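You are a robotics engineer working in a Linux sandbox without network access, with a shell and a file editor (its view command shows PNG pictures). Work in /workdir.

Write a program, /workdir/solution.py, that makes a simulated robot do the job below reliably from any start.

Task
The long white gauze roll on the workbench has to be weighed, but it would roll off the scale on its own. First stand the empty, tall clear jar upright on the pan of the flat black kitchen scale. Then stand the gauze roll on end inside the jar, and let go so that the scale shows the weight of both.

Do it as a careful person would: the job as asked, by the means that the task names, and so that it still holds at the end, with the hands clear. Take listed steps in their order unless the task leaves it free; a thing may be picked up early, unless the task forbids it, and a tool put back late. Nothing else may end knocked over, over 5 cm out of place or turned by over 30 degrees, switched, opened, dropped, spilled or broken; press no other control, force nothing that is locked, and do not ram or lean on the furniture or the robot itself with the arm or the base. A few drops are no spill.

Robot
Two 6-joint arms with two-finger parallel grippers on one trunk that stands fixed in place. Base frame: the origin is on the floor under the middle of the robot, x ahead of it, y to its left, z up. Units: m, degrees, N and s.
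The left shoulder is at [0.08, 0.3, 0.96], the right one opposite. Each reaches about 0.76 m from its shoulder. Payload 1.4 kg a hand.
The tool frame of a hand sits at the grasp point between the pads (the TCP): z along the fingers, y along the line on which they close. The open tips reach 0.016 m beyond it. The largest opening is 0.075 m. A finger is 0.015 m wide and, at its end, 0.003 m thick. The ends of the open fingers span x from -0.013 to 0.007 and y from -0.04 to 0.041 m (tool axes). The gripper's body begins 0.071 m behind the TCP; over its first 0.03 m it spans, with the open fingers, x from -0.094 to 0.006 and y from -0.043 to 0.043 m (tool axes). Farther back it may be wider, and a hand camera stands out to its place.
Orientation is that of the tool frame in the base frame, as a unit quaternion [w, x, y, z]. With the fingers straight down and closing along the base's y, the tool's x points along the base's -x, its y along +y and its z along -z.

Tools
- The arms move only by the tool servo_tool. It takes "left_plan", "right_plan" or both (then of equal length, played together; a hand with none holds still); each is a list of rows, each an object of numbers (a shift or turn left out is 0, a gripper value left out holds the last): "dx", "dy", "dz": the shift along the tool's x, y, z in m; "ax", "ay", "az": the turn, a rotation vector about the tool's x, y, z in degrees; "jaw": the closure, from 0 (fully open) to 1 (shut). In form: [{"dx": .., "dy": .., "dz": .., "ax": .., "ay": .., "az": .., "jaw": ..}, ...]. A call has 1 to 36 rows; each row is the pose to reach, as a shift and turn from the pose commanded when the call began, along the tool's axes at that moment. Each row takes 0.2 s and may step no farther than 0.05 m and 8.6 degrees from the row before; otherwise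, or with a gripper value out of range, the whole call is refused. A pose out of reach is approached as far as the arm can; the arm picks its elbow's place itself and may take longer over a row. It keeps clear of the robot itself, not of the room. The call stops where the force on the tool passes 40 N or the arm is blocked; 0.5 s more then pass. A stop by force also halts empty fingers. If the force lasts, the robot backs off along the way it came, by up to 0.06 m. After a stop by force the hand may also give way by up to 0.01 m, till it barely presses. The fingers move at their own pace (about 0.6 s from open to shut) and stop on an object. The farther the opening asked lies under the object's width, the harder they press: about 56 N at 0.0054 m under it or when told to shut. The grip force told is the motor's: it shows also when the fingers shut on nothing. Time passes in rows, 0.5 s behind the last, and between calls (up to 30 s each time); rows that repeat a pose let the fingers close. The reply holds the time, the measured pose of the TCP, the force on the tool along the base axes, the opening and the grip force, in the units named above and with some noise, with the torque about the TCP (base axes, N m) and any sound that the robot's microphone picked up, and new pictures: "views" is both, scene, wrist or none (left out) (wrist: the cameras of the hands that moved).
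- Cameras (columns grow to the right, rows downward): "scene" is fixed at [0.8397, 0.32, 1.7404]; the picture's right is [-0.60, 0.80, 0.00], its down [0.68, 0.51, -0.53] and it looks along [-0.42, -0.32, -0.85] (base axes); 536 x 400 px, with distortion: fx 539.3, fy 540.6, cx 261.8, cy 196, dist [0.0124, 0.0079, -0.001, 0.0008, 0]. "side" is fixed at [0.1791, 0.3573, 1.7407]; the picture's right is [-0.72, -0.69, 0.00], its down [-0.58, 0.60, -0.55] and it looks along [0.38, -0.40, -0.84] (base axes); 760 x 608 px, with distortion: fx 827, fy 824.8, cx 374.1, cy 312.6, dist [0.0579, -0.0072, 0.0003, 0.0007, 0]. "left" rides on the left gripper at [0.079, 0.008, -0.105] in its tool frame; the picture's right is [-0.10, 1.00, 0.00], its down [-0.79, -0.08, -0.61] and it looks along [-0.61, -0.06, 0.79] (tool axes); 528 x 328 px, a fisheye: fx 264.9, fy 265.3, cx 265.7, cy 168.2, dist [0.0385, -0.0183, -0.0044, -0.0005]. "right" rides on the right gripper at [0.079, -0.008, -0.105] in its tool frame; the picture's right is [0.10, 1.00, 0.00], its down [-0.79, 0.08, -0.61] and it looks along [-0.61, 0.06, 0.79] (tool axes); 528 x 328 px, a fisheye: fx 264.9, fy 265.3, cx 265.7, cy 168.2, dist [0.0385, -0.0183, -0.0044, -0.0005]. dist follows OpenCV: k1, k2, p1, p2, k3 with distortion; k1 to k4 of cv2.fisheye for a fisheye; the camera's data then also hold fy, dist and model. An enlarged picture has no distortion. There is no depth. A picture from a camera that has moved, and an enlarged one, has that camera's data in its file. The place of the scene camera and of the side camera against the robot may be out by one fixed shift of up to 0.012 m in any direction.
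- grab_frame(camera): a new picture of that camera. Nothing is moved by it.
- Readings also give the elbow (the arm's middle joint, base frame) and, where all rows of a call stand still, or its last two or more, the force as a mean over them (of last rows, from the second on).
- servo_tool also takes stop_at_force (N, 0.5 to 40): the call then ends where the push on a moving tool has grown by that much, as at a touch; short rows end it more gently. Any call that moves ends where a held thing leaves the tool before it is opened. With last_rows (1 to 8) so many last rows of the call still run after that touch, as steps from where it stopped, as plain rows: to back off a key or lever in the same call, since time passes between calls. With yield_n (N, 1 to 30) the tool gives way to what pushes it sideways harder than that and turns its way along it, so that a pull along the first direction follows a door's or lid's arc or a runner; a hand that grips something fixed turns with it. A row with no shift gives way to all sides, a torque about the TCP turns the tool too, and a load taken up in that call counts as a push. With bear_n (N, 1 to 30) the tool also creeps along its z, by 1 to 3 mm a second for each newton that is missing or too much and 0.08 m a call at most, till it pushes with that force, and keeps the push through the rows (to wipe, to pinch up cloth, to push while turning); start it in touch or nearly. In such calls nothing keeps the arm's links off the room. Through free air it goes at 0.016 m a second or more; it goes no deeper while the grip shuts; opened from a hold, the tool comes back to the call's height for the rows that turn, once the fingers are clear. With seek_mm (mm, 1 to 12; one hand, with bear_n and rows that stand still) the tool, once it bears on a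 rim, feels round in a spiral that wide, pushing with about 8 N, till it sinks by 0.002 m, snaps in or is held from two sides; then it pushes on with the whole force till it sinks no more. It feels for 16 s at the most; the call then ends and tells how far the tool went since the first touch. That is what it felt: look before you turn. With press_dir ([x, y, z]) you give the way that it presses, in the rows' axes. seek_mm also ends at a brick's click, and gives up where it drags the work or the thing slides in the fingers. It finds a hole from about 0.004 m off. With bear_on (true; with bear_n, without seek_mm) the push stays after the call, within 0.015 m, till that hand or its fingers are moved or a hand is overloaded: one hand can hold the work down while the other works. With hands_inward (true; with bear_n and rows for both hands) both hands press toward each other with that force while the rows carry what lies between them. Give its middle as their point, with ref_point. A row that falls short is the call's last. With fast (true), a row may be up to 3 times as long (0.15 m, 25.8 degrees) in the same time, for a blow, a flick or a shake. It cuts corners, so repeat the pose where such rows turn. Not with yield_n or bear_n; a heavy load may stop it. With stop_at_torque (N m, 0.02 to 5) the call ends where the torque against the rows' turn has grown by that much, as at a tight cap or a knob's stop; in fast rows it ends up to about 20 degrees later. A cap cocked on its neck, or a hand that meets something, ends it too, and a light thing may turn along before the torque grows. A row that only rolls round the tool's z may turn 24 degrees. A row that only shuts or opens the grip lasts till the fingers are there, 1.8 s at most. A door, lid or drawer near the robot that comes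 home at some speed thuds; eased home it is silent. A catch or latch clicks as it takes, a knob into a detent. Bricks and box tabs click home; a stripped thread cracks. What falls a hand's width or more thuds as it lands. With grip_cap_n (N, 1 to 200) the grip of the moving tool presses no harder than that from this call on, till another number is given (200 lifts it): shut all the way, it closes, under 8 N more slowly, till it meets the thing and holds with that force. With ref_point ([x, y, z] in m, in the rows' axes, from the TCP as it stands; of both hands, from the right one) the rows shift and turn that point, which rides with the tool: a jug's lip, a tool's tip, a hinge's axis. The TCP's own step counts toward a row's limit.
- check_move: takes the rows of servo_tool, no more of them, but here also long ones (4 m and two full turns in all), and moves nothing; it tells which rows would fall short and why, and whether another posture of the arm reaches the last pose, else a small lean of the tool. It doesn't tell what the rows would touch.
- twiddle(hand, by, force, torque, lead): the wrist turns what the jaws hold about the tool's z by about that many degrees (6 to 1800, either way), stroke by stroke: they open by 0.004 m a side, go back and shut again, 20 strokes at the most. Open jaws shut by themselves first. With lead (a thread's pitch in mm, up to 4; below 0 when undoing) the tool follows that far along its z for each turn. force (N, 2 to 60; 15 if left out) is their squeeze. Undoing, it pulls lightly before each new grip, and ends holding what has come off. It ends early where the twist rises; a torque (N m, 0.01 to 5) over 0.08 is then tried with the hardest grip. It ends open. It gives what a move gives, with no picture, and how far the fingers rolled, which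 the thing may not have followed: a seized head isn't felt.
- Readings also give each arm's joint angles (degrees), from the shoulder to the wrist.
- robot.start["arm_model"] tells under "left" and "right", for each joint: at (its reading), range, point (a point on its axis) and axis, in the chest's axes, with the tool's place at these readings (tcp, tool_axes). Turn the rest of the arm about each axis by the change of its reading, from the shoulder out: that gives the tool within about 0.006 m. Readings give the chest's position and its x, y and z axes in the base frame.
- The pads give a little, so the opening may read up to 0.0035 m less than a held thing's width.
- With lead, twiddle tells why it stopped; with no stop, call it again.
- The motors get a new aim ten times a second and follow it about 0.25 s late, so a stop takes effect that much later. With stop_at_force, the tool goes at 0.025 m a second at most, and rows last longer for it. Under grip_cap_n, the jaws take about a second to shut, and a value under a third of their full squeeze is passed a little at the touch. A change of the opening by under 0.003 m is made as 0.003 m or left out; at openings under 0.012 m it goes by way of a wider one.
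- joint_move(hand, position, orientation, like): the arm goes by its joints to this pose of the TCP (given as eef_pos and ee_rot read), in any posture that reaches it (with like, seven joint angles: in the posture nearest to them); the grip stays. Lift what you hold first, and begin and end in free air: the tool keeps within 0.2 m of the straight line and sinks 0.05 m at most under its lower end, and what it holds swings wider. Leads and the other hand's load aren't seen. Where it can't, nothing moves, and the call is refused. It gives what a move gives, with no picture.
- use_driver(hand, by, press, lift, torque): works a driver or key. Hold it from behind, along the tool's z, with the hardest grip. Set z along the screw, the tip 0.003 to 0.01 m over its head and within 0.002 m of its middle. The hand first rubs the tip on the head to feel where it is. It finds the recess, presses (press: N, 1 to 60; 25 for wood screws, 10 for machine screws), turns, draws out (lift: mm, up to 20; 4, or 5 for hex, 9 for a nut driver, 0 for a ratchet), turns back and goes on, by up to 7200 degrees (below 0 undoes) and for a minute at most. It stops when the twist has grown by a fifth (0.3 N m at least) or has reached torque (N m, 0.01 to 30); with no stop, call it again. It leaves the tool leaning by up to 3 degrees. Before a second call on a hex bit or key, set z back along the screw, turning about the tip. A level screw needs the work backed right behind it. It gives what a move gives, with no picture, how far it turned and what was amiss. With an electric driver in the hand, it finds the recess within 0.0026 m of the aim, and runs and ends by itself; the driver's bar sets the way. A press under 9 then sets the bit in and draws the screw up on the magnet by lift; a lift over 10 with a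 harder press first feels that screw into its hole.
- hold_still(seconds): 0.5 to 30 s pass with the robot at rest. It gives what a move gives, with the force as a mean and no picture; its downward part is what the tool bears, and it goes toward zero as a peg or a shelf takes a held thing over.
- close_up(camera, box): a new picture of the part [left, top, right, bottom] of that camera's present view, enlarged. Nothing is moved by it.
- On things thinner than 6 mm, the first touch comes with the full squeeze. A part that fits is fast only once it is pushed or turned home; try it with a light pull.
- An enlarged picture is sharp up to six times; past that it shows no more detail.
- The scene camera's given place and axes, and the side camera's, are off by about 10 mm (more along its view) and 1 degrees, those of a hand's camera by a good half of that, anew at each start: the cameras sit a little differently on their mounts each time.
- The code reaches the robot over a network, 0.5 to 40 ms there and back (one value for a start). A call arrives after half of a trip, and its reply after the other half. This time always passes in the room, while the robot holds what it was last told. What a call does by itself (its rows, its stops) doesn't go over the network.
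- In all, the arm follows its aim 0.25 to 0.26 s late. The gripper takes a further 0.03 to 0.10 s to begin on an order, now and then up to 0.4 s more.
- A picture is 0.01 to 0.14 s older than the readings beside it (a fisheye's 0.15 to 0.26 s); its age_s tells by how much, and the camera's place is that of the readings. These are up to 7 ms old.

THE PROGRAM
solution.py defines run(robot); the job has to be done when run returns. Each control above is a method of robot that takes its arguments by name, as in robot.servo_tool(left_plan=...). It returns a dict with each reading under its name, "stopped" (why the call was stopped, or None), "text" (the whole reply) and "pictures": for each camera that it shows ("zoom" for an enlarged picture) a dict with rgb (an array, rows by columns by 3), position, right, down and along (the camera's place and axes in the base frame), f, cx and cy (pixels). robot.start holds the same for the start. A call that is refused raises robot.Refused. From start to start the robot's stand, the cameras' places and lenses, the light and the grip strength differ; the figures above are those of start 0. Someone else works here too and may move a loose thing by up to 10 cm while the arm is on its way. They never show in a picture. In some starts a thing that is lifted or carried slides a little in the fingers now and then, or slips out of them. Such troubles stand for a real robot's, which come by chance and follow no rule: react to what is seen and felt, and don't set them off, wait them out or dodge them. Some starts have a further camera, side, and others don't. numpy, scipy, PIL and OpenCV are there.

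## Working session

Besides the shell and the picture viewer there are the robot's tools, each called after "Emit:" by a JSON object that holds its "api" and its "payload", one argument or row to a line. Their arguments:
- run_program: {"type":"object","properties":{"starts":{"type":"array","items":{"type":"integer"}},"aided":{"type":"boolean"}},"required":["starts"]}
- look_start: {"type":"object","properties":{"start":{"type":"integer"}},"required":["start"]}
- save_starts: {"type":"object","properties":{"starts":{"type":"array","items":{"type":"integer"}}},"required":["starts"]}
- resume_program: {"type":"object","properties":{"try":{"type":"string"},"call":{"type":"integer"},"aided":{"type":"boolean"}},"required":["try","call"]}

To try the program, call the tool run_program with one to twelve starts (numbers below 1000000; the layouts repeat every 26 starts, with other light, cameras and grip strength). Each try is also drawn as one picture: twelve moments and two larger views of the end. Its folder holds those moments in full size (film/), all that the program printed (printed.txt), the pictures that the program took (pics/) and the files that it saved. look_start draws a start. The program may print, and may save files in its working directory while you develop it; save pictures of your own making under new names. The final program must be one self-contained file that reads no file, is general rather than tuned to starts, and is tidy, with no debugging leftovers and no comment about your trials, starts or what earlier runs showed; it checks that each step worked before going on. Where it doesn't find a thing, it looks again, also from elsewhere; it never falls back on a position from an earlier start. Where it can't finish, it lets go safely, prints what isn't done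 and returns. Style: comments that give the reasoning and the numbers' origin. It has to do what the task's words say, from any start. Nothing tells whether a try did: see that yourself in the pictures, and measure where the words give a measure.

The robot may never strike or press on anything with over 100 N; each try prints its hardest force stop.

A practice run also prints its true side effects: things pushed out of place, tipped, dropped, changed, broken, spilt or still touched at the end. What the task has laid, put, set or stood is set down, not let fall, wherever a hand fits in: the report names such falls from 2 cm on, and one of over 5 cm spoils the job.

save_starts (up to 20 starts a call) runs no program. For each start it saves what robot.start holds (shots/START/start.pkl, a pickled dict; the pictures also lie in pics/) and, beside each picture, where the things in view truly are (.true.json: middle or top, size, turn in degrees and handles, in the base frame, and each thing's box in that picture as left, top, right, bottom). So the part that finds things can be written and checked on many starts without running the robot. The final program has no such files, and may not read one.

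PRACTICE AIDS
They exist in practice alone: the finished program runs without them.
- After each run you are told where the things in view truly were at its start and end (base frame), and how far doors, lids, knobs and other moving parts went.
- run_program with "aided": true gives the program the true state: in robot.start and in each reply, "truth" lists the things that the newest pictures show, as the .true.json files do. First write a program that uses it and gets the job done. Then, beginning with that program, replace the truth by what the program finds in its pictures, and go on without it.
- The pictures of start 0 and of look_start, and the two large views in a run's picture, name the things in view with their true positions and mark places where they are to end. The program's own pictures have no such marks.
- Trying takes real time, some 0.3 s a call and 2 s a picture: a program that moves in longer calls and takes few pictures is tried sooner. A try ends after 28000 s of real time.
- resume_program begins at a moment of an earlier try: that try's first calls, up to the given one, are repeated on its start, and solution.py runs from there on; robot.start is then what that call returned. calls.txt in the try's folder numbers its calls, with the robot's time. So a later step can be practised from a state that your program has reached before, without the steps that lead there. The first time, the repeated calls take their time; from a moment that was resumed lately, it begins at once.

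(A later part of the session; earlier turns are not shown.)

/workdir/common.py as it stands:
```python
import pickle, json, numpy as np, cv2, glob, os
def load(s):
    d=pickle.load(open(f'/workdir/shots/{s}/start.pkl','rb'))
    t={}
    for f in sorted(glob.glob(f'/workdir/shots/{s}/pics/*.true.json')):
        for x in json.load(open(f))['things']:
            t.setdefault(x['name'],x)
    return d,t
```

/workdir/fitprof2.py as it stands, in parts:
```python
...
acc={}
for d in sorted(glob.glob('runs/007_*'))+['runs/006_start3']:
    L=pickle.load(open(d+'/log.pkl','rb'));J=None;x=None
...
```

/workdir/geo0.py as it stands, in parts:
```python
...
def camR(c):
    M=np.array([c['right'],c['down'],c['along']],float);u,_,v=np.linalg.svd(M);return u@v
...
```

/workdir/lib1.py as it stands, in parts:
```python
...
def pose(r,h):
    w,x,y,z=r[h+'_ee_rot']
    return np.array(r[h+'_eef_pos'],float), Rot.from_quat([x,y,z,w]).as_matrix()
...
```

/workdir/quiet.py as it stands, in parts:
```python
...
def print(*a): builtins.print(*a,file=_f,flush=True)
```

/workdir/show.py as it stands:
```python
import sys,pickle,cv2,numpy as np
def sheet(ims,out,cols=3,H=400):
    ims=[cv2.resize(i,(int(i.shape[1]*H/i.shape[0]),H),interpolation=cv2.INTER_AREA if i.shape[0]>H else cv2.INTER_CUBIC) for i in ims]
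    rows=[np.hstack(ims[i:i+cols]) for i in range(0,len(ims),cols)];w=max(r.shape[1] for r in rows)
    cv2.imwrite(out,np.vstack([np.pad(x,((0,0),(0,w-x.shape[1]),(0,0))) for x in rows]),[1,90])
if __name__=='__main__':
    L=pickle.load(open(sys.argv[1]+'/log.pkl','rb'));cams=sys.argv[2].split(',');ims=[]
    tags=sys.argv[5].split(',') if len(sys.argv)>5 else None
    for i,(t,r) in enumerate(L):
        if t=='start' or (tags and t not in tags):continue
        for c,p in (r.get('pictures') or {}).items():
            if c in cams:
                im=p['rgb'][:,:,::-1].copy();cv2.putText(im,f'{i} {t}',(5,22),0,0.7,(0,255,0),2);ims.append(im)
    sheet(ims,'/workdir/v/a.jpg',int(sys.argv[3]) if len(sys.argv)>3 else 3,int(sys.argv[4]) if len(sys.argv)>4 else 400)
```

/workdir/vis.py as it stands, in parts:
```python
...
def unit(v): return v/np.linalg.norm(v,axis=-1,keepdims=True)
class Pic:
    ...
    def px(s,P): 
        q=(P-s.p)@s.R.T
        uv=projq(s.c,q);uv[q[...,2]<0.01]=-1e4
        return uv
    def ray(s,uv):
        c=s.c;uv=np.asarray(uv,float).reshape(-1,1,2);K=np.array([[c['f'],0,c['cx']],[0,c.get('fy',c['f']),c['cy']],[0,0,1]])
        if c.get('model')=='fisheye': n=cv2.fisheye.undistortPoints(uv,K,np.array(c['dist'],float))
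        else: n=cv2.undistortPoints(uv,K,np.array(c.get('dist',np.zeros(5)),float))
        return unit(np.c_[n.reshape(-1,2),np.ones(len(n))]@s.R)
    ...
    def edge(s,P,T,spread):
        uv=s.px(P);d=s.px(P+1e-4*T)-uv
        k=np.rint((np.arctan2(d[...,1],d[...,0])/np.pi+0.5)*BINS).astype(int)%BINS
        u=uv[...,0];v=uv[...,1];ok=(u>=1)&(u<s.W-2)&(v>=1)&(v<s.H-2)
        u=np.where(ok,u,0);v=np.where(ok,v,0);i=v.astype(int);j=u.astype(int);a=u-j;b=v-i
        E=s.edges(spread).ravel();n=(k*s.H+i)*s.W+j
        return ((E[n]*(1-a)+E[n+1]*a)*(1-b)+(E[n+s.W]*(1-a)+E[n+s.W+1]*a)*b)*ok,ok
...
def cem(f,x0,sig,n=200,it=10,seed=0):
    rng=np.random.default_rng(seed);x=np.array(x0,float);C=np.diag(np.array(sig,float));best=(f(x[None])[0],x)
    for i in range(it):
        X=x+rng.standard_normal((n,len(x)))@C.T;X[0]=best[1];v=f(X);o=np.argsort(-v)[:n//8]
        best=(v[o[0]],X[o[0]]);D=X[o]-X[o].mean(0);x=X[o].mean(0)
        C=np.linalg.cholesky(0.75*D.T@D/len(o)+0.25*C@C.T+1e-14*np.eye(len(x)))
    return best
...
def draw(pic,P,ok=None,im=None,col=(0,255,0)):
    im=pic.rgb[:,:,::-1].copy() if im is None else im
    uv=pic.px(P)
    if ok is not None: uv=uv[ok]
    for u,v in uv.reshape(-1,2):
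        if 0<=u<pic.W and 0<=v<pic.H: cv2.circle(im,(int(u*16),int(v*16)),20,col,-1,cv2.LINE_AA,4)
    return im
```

View /workdir/v/a.jpg

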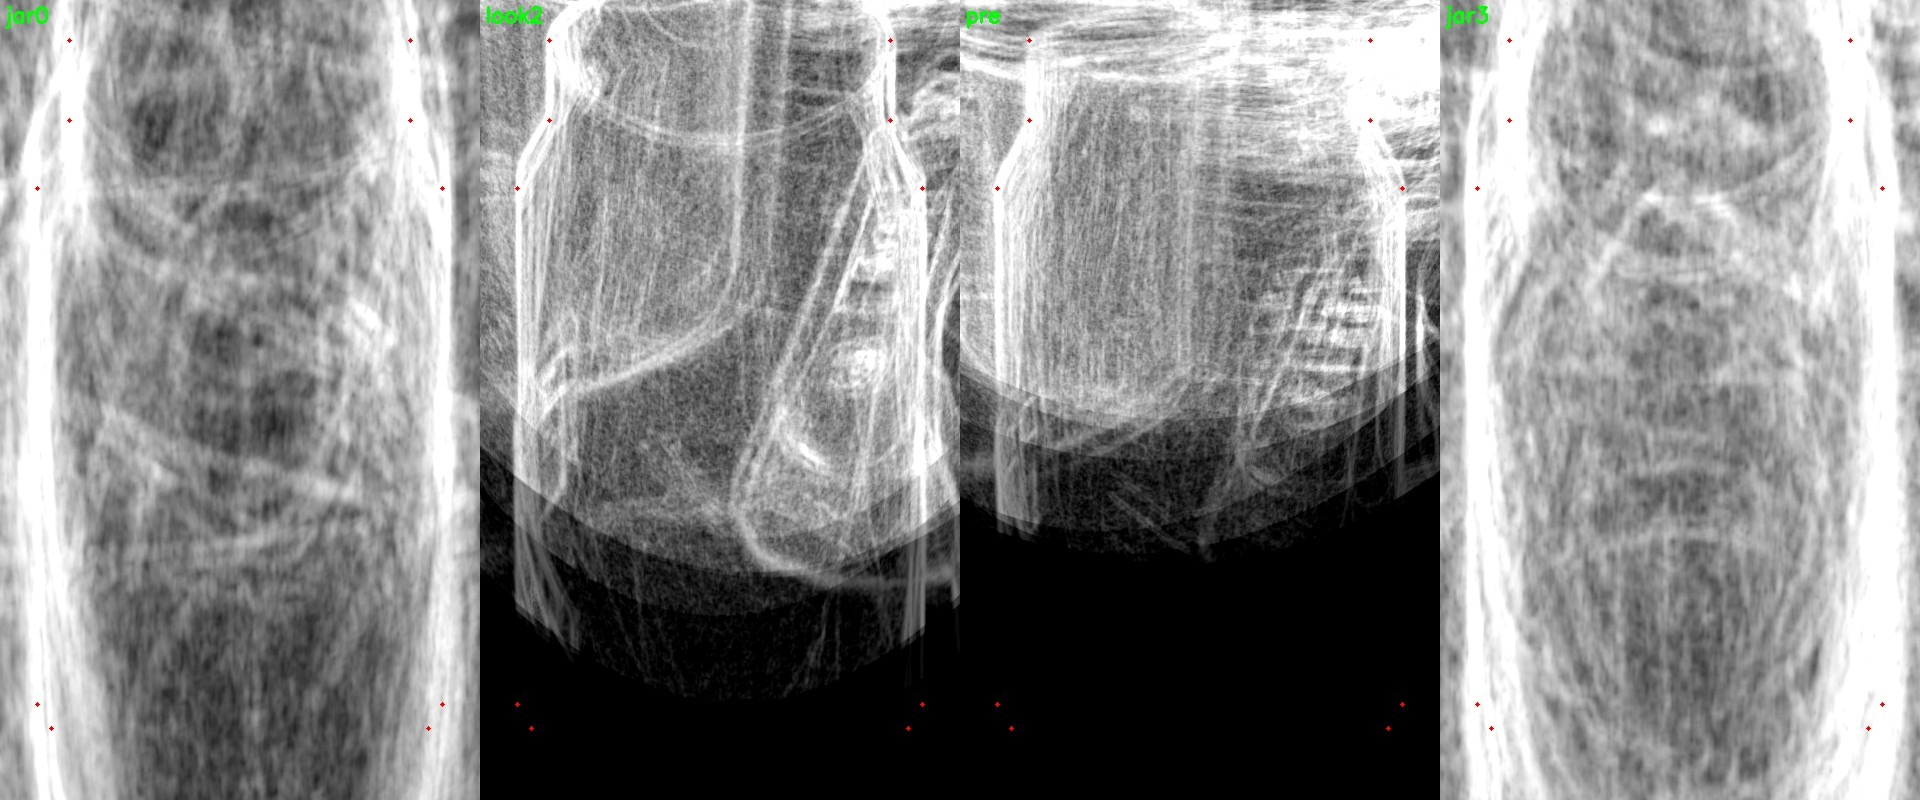

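```bash
cd /workdir; python3 - <<'E'
from common import *
from vis import *
from show import sheet
from lib1 import pose
ims=[]
for h in('left','right'):
    A=[]
    for s in range(40):
        d,t=load(s);A.append(d['pictures'][h]['rgb'].astype(float))
    m=np.uint8(np.clip(np.mean(A,0)*1.6,0,255))[:,:,::-1]
    ims.append(cv2.resize(m[110:,80:480],None,fx=2.4,fy=2.4,interpolation=cv2.INTER_CUBIC))
    p,R=pose(d,h);c=d['pictures'][h];print(h,(R.T@(c['position']-p)).round(4),(camR(c)@R).round(4))
L=pickle.load(open('runs/006_start3/log.pkl','rb'))
for tag,h in(('look2','left'),('rover','right')):
    r=[r for t,r in L if t==tag][0];c=r['pictures'][h];p,R=pose(r,h);pic=Pic(c);o=r[h+'_opening']/2
    im=cv2.resize(np.uint8(255*(c['rgb'][110:,80:480,::-1]/255.)**0.6),None,fx=2.4,fy=2.4,interpolation=cv2.INTER_CUBIC)
    for sg in(1,-1):
        for q in [(0.007,o,0.016),(0.007,o+0.003,0.016),(-0.005,o,0.016),(-0.013,o,0.016),(0.007,o,0),(0.006,o,-0.03),(0.006,o,-0.06)]:
            u,v=pic.px((p+R@(np.array(q)*[1,sg,1]))[None])[0];cv2.circle(im,(int((u-80+.5)*2.4),int((v-110+.5)*2.4)),3,(0,255,0),-1)
    ims.append(im)
sheet(ims,'v/a.jpg',2,523)
E
```

```text
left [ 0.0783  0.0073 -0.1051] [[-9.650e-02  9.953e-01  3.000e-04]
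 [-7.887e-01 -7.630e-02 -6.100e-01]
 [-6.071e-01 -5.910e-02  7.924e-01]]
right [ 0.0801 -0.0084 -0.1041] [[ 9.770e-02  9.952e-01 -4.000e-04]
 [-7.880e-01  7.710e-02 -6.108e-01]
 [-6.079e-01  6.000e-02  7.918e-01]]
```

View /workdir/v/a.jpg

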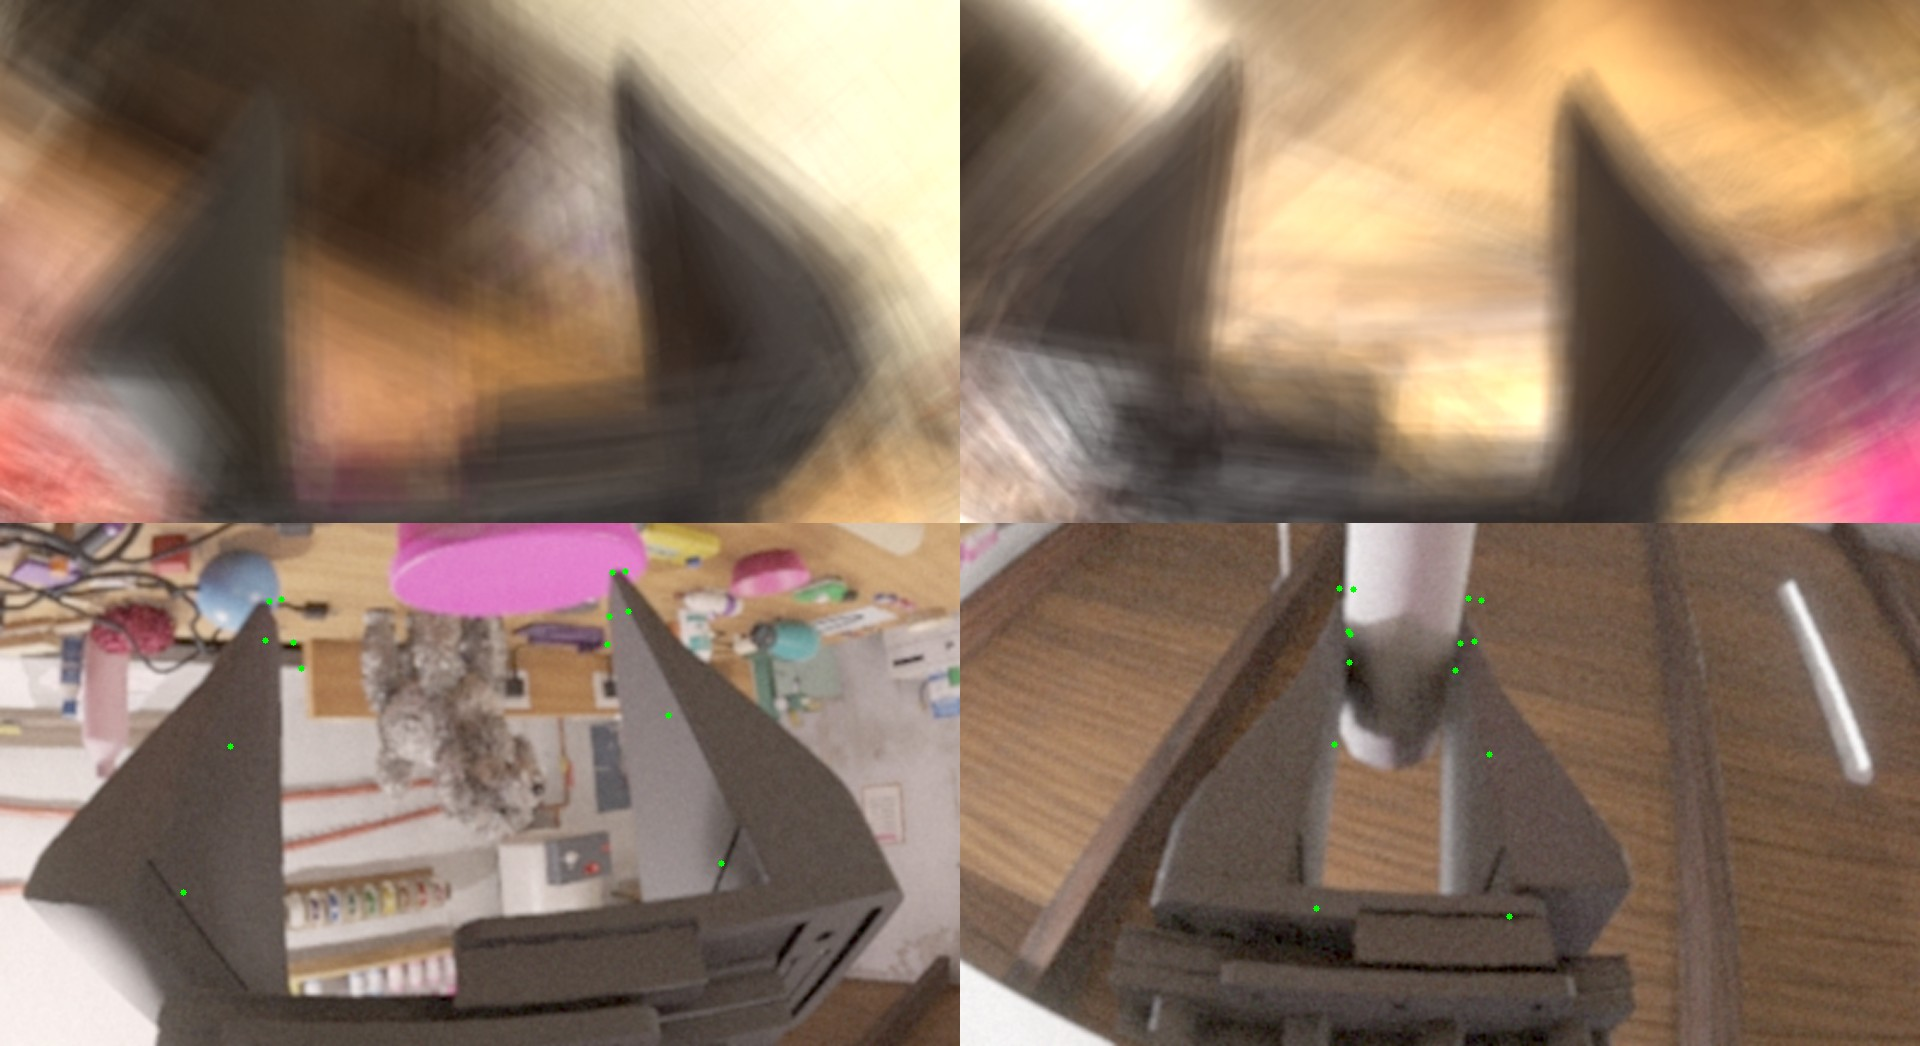

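```bash
cd /workdir; cat > fitfing.py <<'E'
from common import *
from vis import *
from show import sheet
from lib1 import pose
from scipy.optimize import least_squares
ZS=np.array([0.015,0.0,-0.015,-0.03,-0.04,-0.05])
def finger(sh,o):
    P=[];T=[]
    outer=np.c_[np.full(6,0.006),o+sh[:6],ZS];inner=np.array([[sh[6],o,0.014],[sh[7],o,-0.008],[sh[8],o,-0.028]]);tip=np.array([[0.006,o,0.016+sh[9]],[0.006,o+0.003,0.016+sh[9]]])
    for sg in(1,-1):
        for line,m in((outer,5),(inner,10),(tip,2)):
            line=line*[1,sg,1]
            for a,b in zip(line,line[1:]):
                t=(np.arange(m)+.5)/m;P.append(a+np.outer(t,b-a));T.append(np.tile(unit(b-a),(m,1)))
    return np.vstack(P),np.vstack(T)
def toolpic(r,h):
    p,R=pose(r,h);c=dict(r['pictures'][h]);sg=1 if h=='left' else -1
    c['position']=np.array([0.079,0.008*sg,-0.105])
    for k in('right','down','along'):c[k]=R.T@c[k]
    return Pic(c)
def sc(pic,P,T,X,spread):
    a=pic.R[2];Q=P-X[:,None,:3]+X[:,None,3:4]*np.cross(a,P-[0,0,0.0])
    e,ok=pic.edge(Q,np.broadcast_to(T,Q.shape),spread);return e.mean(1)
def fit(pics,sh,o):
    P,T=finger(sh,o);f=lambda sp:lambda X:sum(sc(p,P,T,X,sp) for p in pics)/len(pics)-0.002*((X/[.004,.004,.004,.01])**2).sum(1)
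    v,x=cem(f(3),np.zeros(4),[.005,.005,.005,.01],n=400,it=6);v,x=cem(f(1),x,[.001,.001,.001,.004],n=150,it=6);return v,x
if __name__=='__main__':
    sh=np.array([0.003,0.007,0.014,0.020,0.021,0.019,-0.004,-0.03,-0.06,0])
    L=pickle.load(open('runs/006_start3/log.pkl','rb'));r=[r for t,r in L if t=='look2'][0];pic=toolpic(r,'left')
    def bp(uv,ax,val):
        d=pic.ray(np.array(uv,float)/2.4+[80-.5,110-.5-523/2.4]);return pic.p+d*((val-pic.p[ax])/d[:,ax])[:,None]
    a=bp([(622,572),(660,618),(700,665),(770,725),(835,785),(868,835),(902,893)],0,0.006);b=bp([(262,604),(230,645),(190,692),(110,780),(45,850),(25,893)],0,0.006)
    print(a.round(4),b.round(4));print(bp([(611,580),(616,650),(628,780),(640,895)],1,0.0375).round(4),bp([(276,612),(280,700),(284,850),(289,990)],1,-0.0375).round(4))
    sh[:6]=(np.interp(ZS,a[::-1,2],a[::-1,1])-np.interp(ZS,b[::-1,2],b[::-1,1]))/2-0.0375-0.001
    sets=[]
    for s in range(12):
        d,t=load(s)
        for h in('left','right'):sets.append(([toolpic(d,h)],0.0375))
    for d in sorted(glob.glob('runs/007_*'))[:8]:
        L=pickle.load(open(d+'/log.pkl','rb'));ps=[toolpic(r,'left') for t,r in L if t=='look2' and 'left' in r['pictures']]
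        if ps:sets.append((ps,0.0375))
    for it in range(5):
        out=[fit(p,sh,o) for p,o in sets];X=np.array([o[1] for o in out]);print(np.mean([o[0] for o in out]),(X.mean(0)*1000).round(1),(X.std(0)*1000).round(1))
        X=X-np.median(X,0)*[1,0,1,0]
        for p,o in sets:p[0]._e.pop(3,None)
        _,sh=cem(lambda S:np.array([np.mean([sc(p[0],*finger(q,o),x[None],1)[0] for (p,o),x in zip(sets,X)]) for q in S]),sh,np.array([1,1,1,1,1,1,3,4,6,1])*(0.001 if it<2 else 0.0004),n=80,it=7,seed=it)
        print(sh.round(4).tolist())
    print(np.round([o[0] for o in out],2))
    ims=[]
    for (p,o),x in list(zip(sets,[o[1] for o in out]))[::4]:
        P,T=finger(sh,o);ims.append(draw(p[0],P-x[:3]+x[3]*np.cross(p[0].R[2],P))[100:,60:480])
    sheet(ims,'v/a.jpg',4,260)
E
python3 fitfing.py
```

```text
[[ 0.006   0.0411  0.0188]
 [ 0.006   0.0447 -0.0005]
 [ 0.006   0.0481 -0.0165]
 [ 0.006   0.0555 -0.0338]
 [ 0.006   0.0614 -0.0485]
 [ 0.006   0.0627 -0.0587]
 [ 0.006   0.0637 -0.0694]] [[ 0.006  -0.0424  0.0181]
 [ 0.006  -0.046   0.0023]
 [ 0.006  -0.0505 -0.0129]
 [ 0.006  -0.0594 -0.0365]
 [ 0.006  -0.0665 -0.0526]
 [ 0.006  -0.0667 -0.0614]]
[[ 0.0068  0.0375  0.0143]
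 [-0.0061  0.0375  0.0057]
 [-0.0259  0.0375 -0.015 ]
 [-0.0392  0.0375 -0.0361]] [[ 0.0067 -0.0375  0.0127]
 [-0.0079 -0.0375 -0.0006]
 [-0.0286 -0.0375 -0.0262]
 [-0.0457 -0.0375 -0.0514]]
0.2341429109261506 [2.6 0.3 1.6 0.9] [4.4 3.1 4.8 9.6]
[0.0044, 0.0106, 0.0134, 0.0112, 0.0187, 0.0256, -0.0072, -0.0248, -0.0376, -0.0002]
0.19114168214460384 [ 1.   0.   1.7 -0.2] [4.4 2.8 4.8 6.9]
[0.0028, 0.0113, 0.0128, 0.0119, 0.0169, 0.0218, -0.0089, -0.0253, -0.0359, -0.0008]
0.24002002332416 [-0.5  0.1 -0.2  1. ] [4.2 2.9 5.  7.7]
[0.0021, 0.0116, 0.0112, 0.0124, 0.0176, 0.0212, -0.0074, -0.025, -0.0355, -0.0002]
0.25556399694992177 [-0.   0.1 -0.2  1. ] [4.2 2.8 5.1 7.1]
[0.0015, 0.0118, 0.0101, 0.0129, 0.0173, 0.0213, -0.007, -0.025, -0.0364, -0.0002]
0.26969737403969196 [ 0.   0.1 -0.1  0.5] [4.2 2.9 5.2 7.4]
[0.0011, 0.0122, 0.009, 0.0129, 0.0172, 0.0213, -0.0066, -0.025, -0.0367, -0.0013]
[0.29 0.25 0.31 0.27 0.25 0.24 0.29 0.25 0.29 0.26 0.2  0.28 0.29 0.31
 0.27 0.23 0.29 0.29 0.26 0.27 0.27 0.29 0.29 0.28 0.28 0.26 0.26 0.28
 0.24 0.25 0.25]
```

View /workdir/v/a.jpg

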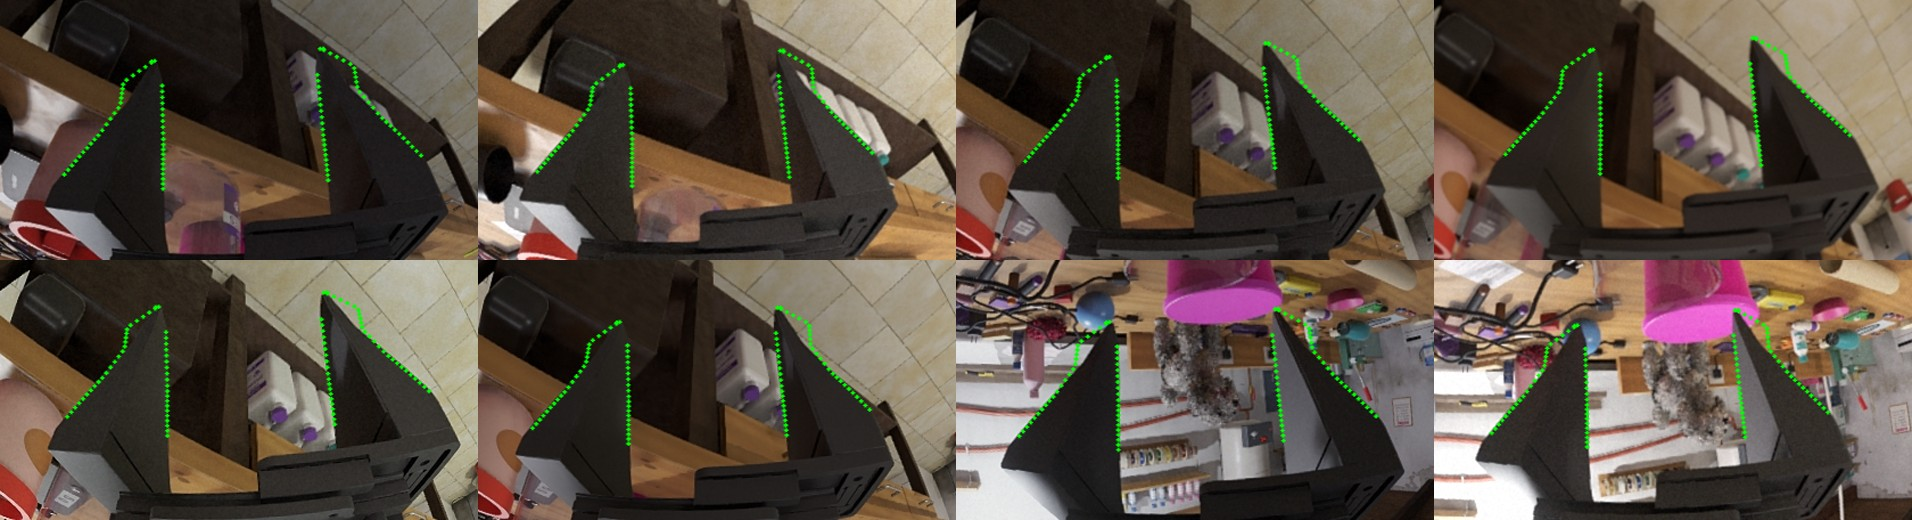

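```bash
cd /workdir; sed -i 's/^    sh\[:6\]=.*/    sh=np.array([0.0025,0.005,0.008,0.0129,0.0172,0.0213,-0.003,-0.023,-0.0367,0])/; s/(0.001 if it<2 else 0.0004)/0.0004/; s/range(5):/range(7):/; s/^    print(a.round.*//' fitfing.py; python3 fitfing.py | tail -6
```

```text
[0.0022, 0.0044, 0.0072, 0.0135, 0.0179, 0.0218, -0.0077, -0.0237, -0.0353, -0.0012]
0.365588506275413 [ 0.4  0.1 -0.7 -0.2] [4.3 2.9 5.1 7.3]
[0.0023, 0.0045, 0.0073, 0.0137, 0.018, 0.0219, -0.0075, -0.0237, -0.0347, -0.0011]
[0.38 0.33 0.4  0.39 0.32 0.37 0.4  0.33 0.39 0.37 0.22 0.38 0.37 0.43
 0.34 0.36 0.38 0.38 0.34 0.38 0.36 0.42 0.39 0.39 0.39 0.34 0.38 0.38
 0.34 0.35 0.33]
```

View /workdir/v/a.jpg

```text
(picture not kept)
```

```bash
cd /workdir; ls; cat > chkfing.py <<'E'
from fitfing import *
sh=np.array([0.0023, 0.0045, 0.0073, 0.0137, 0.018, 0.0219, -0.0075, -0.0237, -0.0347, -0.0011])
for d in sorted(glob.glob('runs/007_*'))[:6]:
    L=pickle.load(open(d+'/log.pkl','rb'));o=[]
    for h,tags in(('left',('start','look1','look2','pre','away')),('right',('start','up','rpre','rpre2'))):
      o=[]
      for t,r in L:
        if t in tags and h in r['pictures'] and h+'_opening' in r:
            v,x=fit([toolpic(r,h)],sh,r[h+'_opening']/2);o.append('%s %.2f %s'%(t,v,(x*1000).round(1).tolist()))
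      print(d[-7:],h[0],' | '.join(o))
E
python3 chkfing.py
```

```text
aid1.py
an1.py
brief.sh
common.py
fitfing.py
fitprof.py
fitprof2.py
geo.py
geo0.py
jar.py
kin.py
lib0.py
lib1.py
pics
quiet.py
runs
shots
show.py
solution.py
start0
v
vis.py
_start0 l start 0.38 [2.4, -1.5, 5.6, 8.0] | look1 0.37 [2.4, -1.2, 5.8, 5.4] | look2 0.39 [2.5, -1.4, 6.4, 6.6] | pre 0.37 [1.4, -1.2, 7.3, 6.8] | away 0.34 [2.2, -0.9, 5.7, 5.2]
_start0 r start 0.33 [5.9, -1.7, -7.1, 15.0]
_start1 l start 0.40 [-4.6, -2.2, -6.5, 2.1] | look1 0.32 [-4.6, -1.4, -4.7, -4.3] | look2 0.34 [-4.4, -1.9, -5.3, 1.0] | pre 0.33 [-5.6, -1.6, -3.6, -5.1] | away 0.36 [-6.1, -1.8, -1.8, -6.1]
_start1 r start 0.39 [-4.2, -1.3, -6.5, -2.0] | up 0.34 [-4.4, -1.1, -5.6, -4.8] | rpre 0.37 [-5.4, -1.2, -3.5, 0.7] | rpre2 0.41 [-4.9, -1.1, -4.9, -3.4]
start13 l start 0.38 [-0.1, -1.0, 4.2, 1.6] | look1 0.36 [-0.3, -0.7, 6.0, 1.4] | look2 0.38 [-0.1, -0.7, 5.3, 2.7] | pre 0.33 [-0.6, -0.5, 5.7, -4.8] | away 0.38 [-1.2, -0.8, 6.8, -0.3]
start13 r start 0.36 [-8.2, -1.7, 1.9, 5.6] | up 0.33 [-8.7, -1.7, 3.4, 8.8] | rpre 0.35 [-9.3, -1.1, 5.1, 0.3] | rpre2 0.40 [-9.2, -1.5, 5.0, 0.2]
start19 l start 0.38 [2.9, -4.8, -5.9, -2.2] | look1 0.35 [3.0, -4.2, -4.2, -11.8] | look2 0.38 [3.2, -3.9, -5.0, -9.8] | pre 0.34 [2.5, -4.4, -4.2, -8.0] | away 0.35 [1.0, -4.4, -1.4, -11.6]
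start19 r start 0.39 [-6.4, 2.0, 4.6, -4.4] | up 0.36 [-6.5, 1.4, 4.8, -2.8] | rpre 0.39 [-7.1, 1.7, 5.8, 0.6] | rpre2 0.41 [-6.9, 1.9, 5.0, -5.1]
_start2 l start 0.32 [5.8, 6.1, 0.8, -4.9] | look1 0.34 [5.7, 6.1, 0.6, -6.5] | look2 0.34 [5.5, 6.4, 1.6, -12.4] | pre 0.28 [4.1, 6.3, 3.8, -8.4] | away 0.36 [3.4, 6.0, 4.4, -8.9]
_start2 r start 0.37 [4.3, -2.1, -11.5, 12.7] | up 0.35 [4.2, -1.8, -11.1, 11.8] | rpre 0.37 [3.2, -1.8, -8.7, 11.0] | rpre2 0.41 [3.0, -1.5, -9.1, 6.1]
_start4 l start 0.39 [4.3, 1.4, -3.8, -0.4] | look1 0.35 [4.5, 1.3, -3.1, -0.7] | look2 0.35 [4.3, 2.1, -2.8, -8.5] | pre 0.34 [3.0, 1.9, -0.7, -11.1] | away 0.35 [2.4, 1.4, 0.9, -1.2]
_start4 r start 0.37 [8.1, -3.2, 3.8, 6.7] | up 0.33 [8.9, -3.5, 1.8, 7.3] | rpre 0.32 [7.7, -3.3, 3.2, 7.8] | rpre2 0.38 [6.6, -3.4, 5.1, 11.6]
```

```bash
cd /workdir && ls -la && cat lib1.py && cat geo0.py
```

```text
total 116
drwxr-xr-x  7 agent agent  4096 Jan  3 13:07 .
drwxr-xr-x 22 root  root   4096 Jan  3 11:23 ..
-rw-r--r--  1 agent agent  5621 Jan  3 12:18 aid1.py
-rw-r--r--  1 agent agent   836 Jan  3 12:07 an1.py
-rw-r--r--  1 agent agent   117 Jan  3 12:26 brief.sh
-rw-r--r--  1 agent agent   571 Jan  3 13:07 chkfing.py
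-rw-r--r--  1 agent agent   304 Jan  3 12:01 common.py
-rw-r--r--  1 agent agent  2987 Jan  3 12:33 fitfing.py
-rw-r--r--  1 agent agent  2137 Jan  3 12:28 fitprof.py
-rw-r--r--  1 agent agent  2423 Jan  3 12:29 fitprof2.py
-rw-r--r--  1 agent agent  1842 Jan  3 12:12 geo.py
-rw-r--r--  1 agent agent   934 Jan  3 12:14 geo0.py
-rw-r--r--  1 agent agent   950 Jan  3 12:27 jar.py
-rw-r--r--  1 agent agent  1670 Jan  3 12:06 kin.py
-rw-r--r--  1 agent agent  2157 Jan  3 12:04 lib0.py
-rw-r--r--  1 agent agent  5112 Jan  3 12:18 lib1.py
drwxr-xr-x  2 agent agent  4096 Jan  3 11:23 pics
-rw-r--r--  1 agent agent    92 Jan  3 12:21 quiet.py
drwxr-xr-x 14 agent agent  4096 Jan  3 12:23 runs
drwxr-xr-x 42 agent agent  4096 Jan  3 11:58 shots
-rw-r--r--  1 agent agent   979 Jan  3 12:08 show.py
-rw-r--r--  1 agent agent 11759 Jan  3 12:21 solution.py
drwxr-xr-x  3 agent agent  4096 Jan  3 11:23 start0
drwxr-xr-x  2 agent agent  4096 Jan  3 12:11 v
-rw-r--r--  1 agent agent  3911 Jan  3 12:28 vis.py
import numpy as np
from scipy.spatial.transform import Rotation as Rot
def axes(z,y):
    z=np.array(z,float);z/=np.linalg.norm(z);y=np.array(y,float);y=y-z*(y@z);y/=np.linalg.norm(y)
    return np.column_stack([np.cross(y,z),y,z])
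def rod(a,t):
    K=np.array([[0,-a[2],a[1]],[a[2],0,-a[0]],[-a[1],a[0],0]]);return np.eye(3)+np.sin(t)*K+(1-np.cos(t))*K@K
class Kin:
    def __init__(s,start,h):
        m=start['arm_model'][h];idx=[0,1,3,4,5,6];s.idx=idx
        c=np.array(start['chest position'])
        s.at=np.array(m['at'])[idx];s.lim=np.array(m['range'])[idx];s.pt=np.array(m['point'])[idx]+c
        s.ax=np.array(m['axis'])[idx];s.ax/=np.linalg.norm(s.ax,axis=1)[:,None]
        s.tcp=np.array(m['tcp'])+c;s.R=np.array(m['tool_axes']).T
    def fk(s,q,full=False):
        R=np.eye(3);t=np.zeros(3);P=[];A=[]
        for i in range(6):
            P.append(R@s.pt[i]+t);A.append(R@s.ax[i])
            Ri=rod(s.ax[i],np.radians(q[i]-s.at[i]))
            t=t+R@(s.pt[i]-Ri@s.pt[i]);R=R@Ri
        if full:return R@s.tcp+t,R@s.R,np.array(P),np.array(A)
        return R@s.tcp+t,R@s.R
    def ik(s,p,R,q0=None,clip=False):
        q=np.array(s.at if q0 is None else q0,float)
        for it in range(60):
            p1,R1,P,A=s.fk(q,True)
            e=np.r_[p-p1,0.2*Rot.from_matrix(R@R1.T).as_rotvec()]
            if np.linalg.norm(e)<2e-4:return q
            J=np.vstack([np.cross(A,p1-P).T,0.2*A.T])
            d=np.linalg.solve(J.T@J+1e-4*np.eye(6),J.T@e)
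            d=np.degrees(d);d*=min(1,20/np.abs(d).max())
            q=q+d
        return None
    def margin(s,q):
        return -99 if q is None else np.minimum(q-s.lim[:,0],s.lim[:,1]-q).min()
import cv2,pickle,time
def tool(az,tilt):
    a=np.radians(az);t=np.radians(tilt)
    return axes([np.sin(t)*np.cos(a),np.sin(t)*np.sin(a),-np.cos(t)],[-np.sin(a),np.cos(a),0])
def pose(r,h):
    w,x,y,z=r[h+'_ee_rot']
    return np.array(r[h+'_eef_pos'],float), Rot.from_quat([x,y,z,w]).as_matrix()
def project(c,P):
    P=np.atleast_2d(np.array(P,float))
    Rm=np.array([c['right'],c['down'],c['along']])
    q=(P-c['position'])@Rm.T
    return np.column_stack([q[:,0]/q[:,2]*c['f']+c['cx'],q[:,1]/q[:,2]*c.get('fy',c['f'])+c['cy']])
class B:
    def __init__(s,robot):
        s.robot=robot;s.r=robot.start;s.log=[('start',dict(robot.start))];s.K={h:Kin(robot.start,h) for h in('left','right')}
        s.T={};s.upd(robot.start);s.cams=robot.start['pictures']
    def upd(s,r):
        for t in r.get('truth',[]) or []: s.T[t['name']]=t
    def keep(s,r,tag=''):
        if 'left_eef_pos' in r: s.r=r
        s.upd(r)
        s.log.append((tag,{k:v for k,v in r.items()}))
        return r
    def q(s,h): return np.array(s.r[h+'_joint angles'])[[0,1,3,4,5,6]]
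    def play(s,h,poses,jaw=None,views='none',tag='',hold=0,**kw):
        p0,R0=pose(s.r,h);rows=[]
        for p,R in poses+[poses[-1]]*hold:
            d=R0.T@(np.array(p)-p0);a=Rot.from_matrix(R0.T@R).as_rotvec(degrees=True)
            row=dict(zip(['dx','dy','dz','ax','ay','az'],map(float,list(d)+list(a))))
            if jaw is not None: row['jaw']=jaw
            rows.append(row)
        r=s.robot.servo_tool(**{h+'_plan':rows},views=views,**kw)
        s.keep(r,tag)
        p1,R1=pose(r,h)
        print(tag,h,'err',np.round((p1-p)*1000,1),np.round(Rot.from_matrix(R1@R.T).as_rotvec(degrees=True),1),'stop',r['stopped'],'F',r[h+'_contact_force'],'q',r[h+'_joint angles'],'open',r[h+'_opening'],r[h+'_gripper_force'],'t',r['clock'],[l for l in r['text'].split('\n') if 'reach' in l or 'sound' in l or 'heard' in l])
        return r
    def move(s,h,p,R=None,step=0.04,**kw):
        p0,R0=pose(s.r,h);p=np.array(p)
        if R is None:R=R0
        a=Rot.from_matrix(R0.T@R).as_rotvec()
        n=int(max(1,np.ceil(np.linalg.norm(p-p0)/step),np.ceil(np.degrees(np.linalg.norm(a))/7.5)))
        return s.play(h,[(p0+(p-p0)*i/n,R0@Rot.from_rotvec(a*i/n).as_matrix()) for i in range(1,n+1)],**kw)
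    def settle(s,h,p,R,tol=0.0025,tag='',n=4):
        for i in range(n):
            p1,R1=pose(s.r,h)
            if np.linalg.norm(p1-p)<tol and Rot.from_matrix(R1.T@R).magnitude()<0.025:break
            s.move(h,p,R,tag='  settle')
    def jmove(s,h,p,R,**kw):
        K=s.K[h];q0=s.q(h);q1=K.ik(np.array(p),R,q0)
        if q1 is None or K.margin(q1)<0: q1=K.ik(np.array(p),R)
        print('  margin',K.margin(q1))
        for n in range(1,37):
            P=[K.fk(q0+(q1-q0)*i/n) for i in range(n+1)]
            if all(np.linalg.norm(a[0]-b[0])<0.04 and Rot.from_matrix(a[1].T@b[1]).magnitude()<np.radians(7.5) for a,b in zip(P,P[1:])):break
        return s.play(h,P[1:],**kw)
    def zoom(s,cam,P,half,tag=''):
        c=s.cams[cam]
        u,v=project(c,P)[0];w=half*c['f']/np.linalg.norm(np.array(P)-c['position'])
        H,W=c['rgb'].shape[:2]
        box=[int(max(0,u-w)),int(max(0,v-w)),int(min(W,u+w)),int(min(H,v+w))]
        r=s.robot.close_up(camera=cam,box=box)
        return s.keep(r,tag)
    def save(s):
        pickle.dump(s.log,open('log.pkl','wb'))
def az_of(h,p): return np.degrees(np.arctan2(p[1]-(0.3 if h=='left' else -0.3),p[0]-0.06))
import numpy as np,cv2
from scipy.spatial.transform import Rotation as Rot
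from scipy.optimize import least_squares
def camR(c):
    M=np.array([c['right'],c['down'],c['along']],float);u,_,v=np.linalg.svd(M);return u@v
def projq(c,q):
    fx=c['f'];fy=c.get('fy',fx);d=c.get('dist')
    if c.get('model')=='fisheye':
        r=np.hypot(q[...,0],q[...,1])+1e-12;t=np.arctan2(r,q[...,2]);t2=t*t
        s=t*(1+t2*(d[0]+t2*(d[1]+t2*(d[2]+t2*d[3]))))/r;x=q[...,0]*s;y=q[...,1]*s
    else:
        x=q[...,0]/q[...,2];y=q[...,1]/q[...,2]
        if d is not None:
            r2=x*x+y*y;k=1+r2*(d[0]+r2*(d[1]+r2*d[4]))
            x,y=x*k+2*d[2]*x*y+d[3]*(r2+2*x*x),y*k+d[2]*(r2+2*y*y)+2*d[3]*x*y
    return np.stack([x*fx+c['cx'],y*fy+c['cy']],-1)
def proj(c,P,x=None):
    R=camR(c);p=np.array(c['position'],float)
    if x is not None: p=p+x[:3];R=R@Rot.from_rotvec(x[3:6]).as_matrix().T
    return projq(c,(np.asarray(P,float)-p)@R.T)
```

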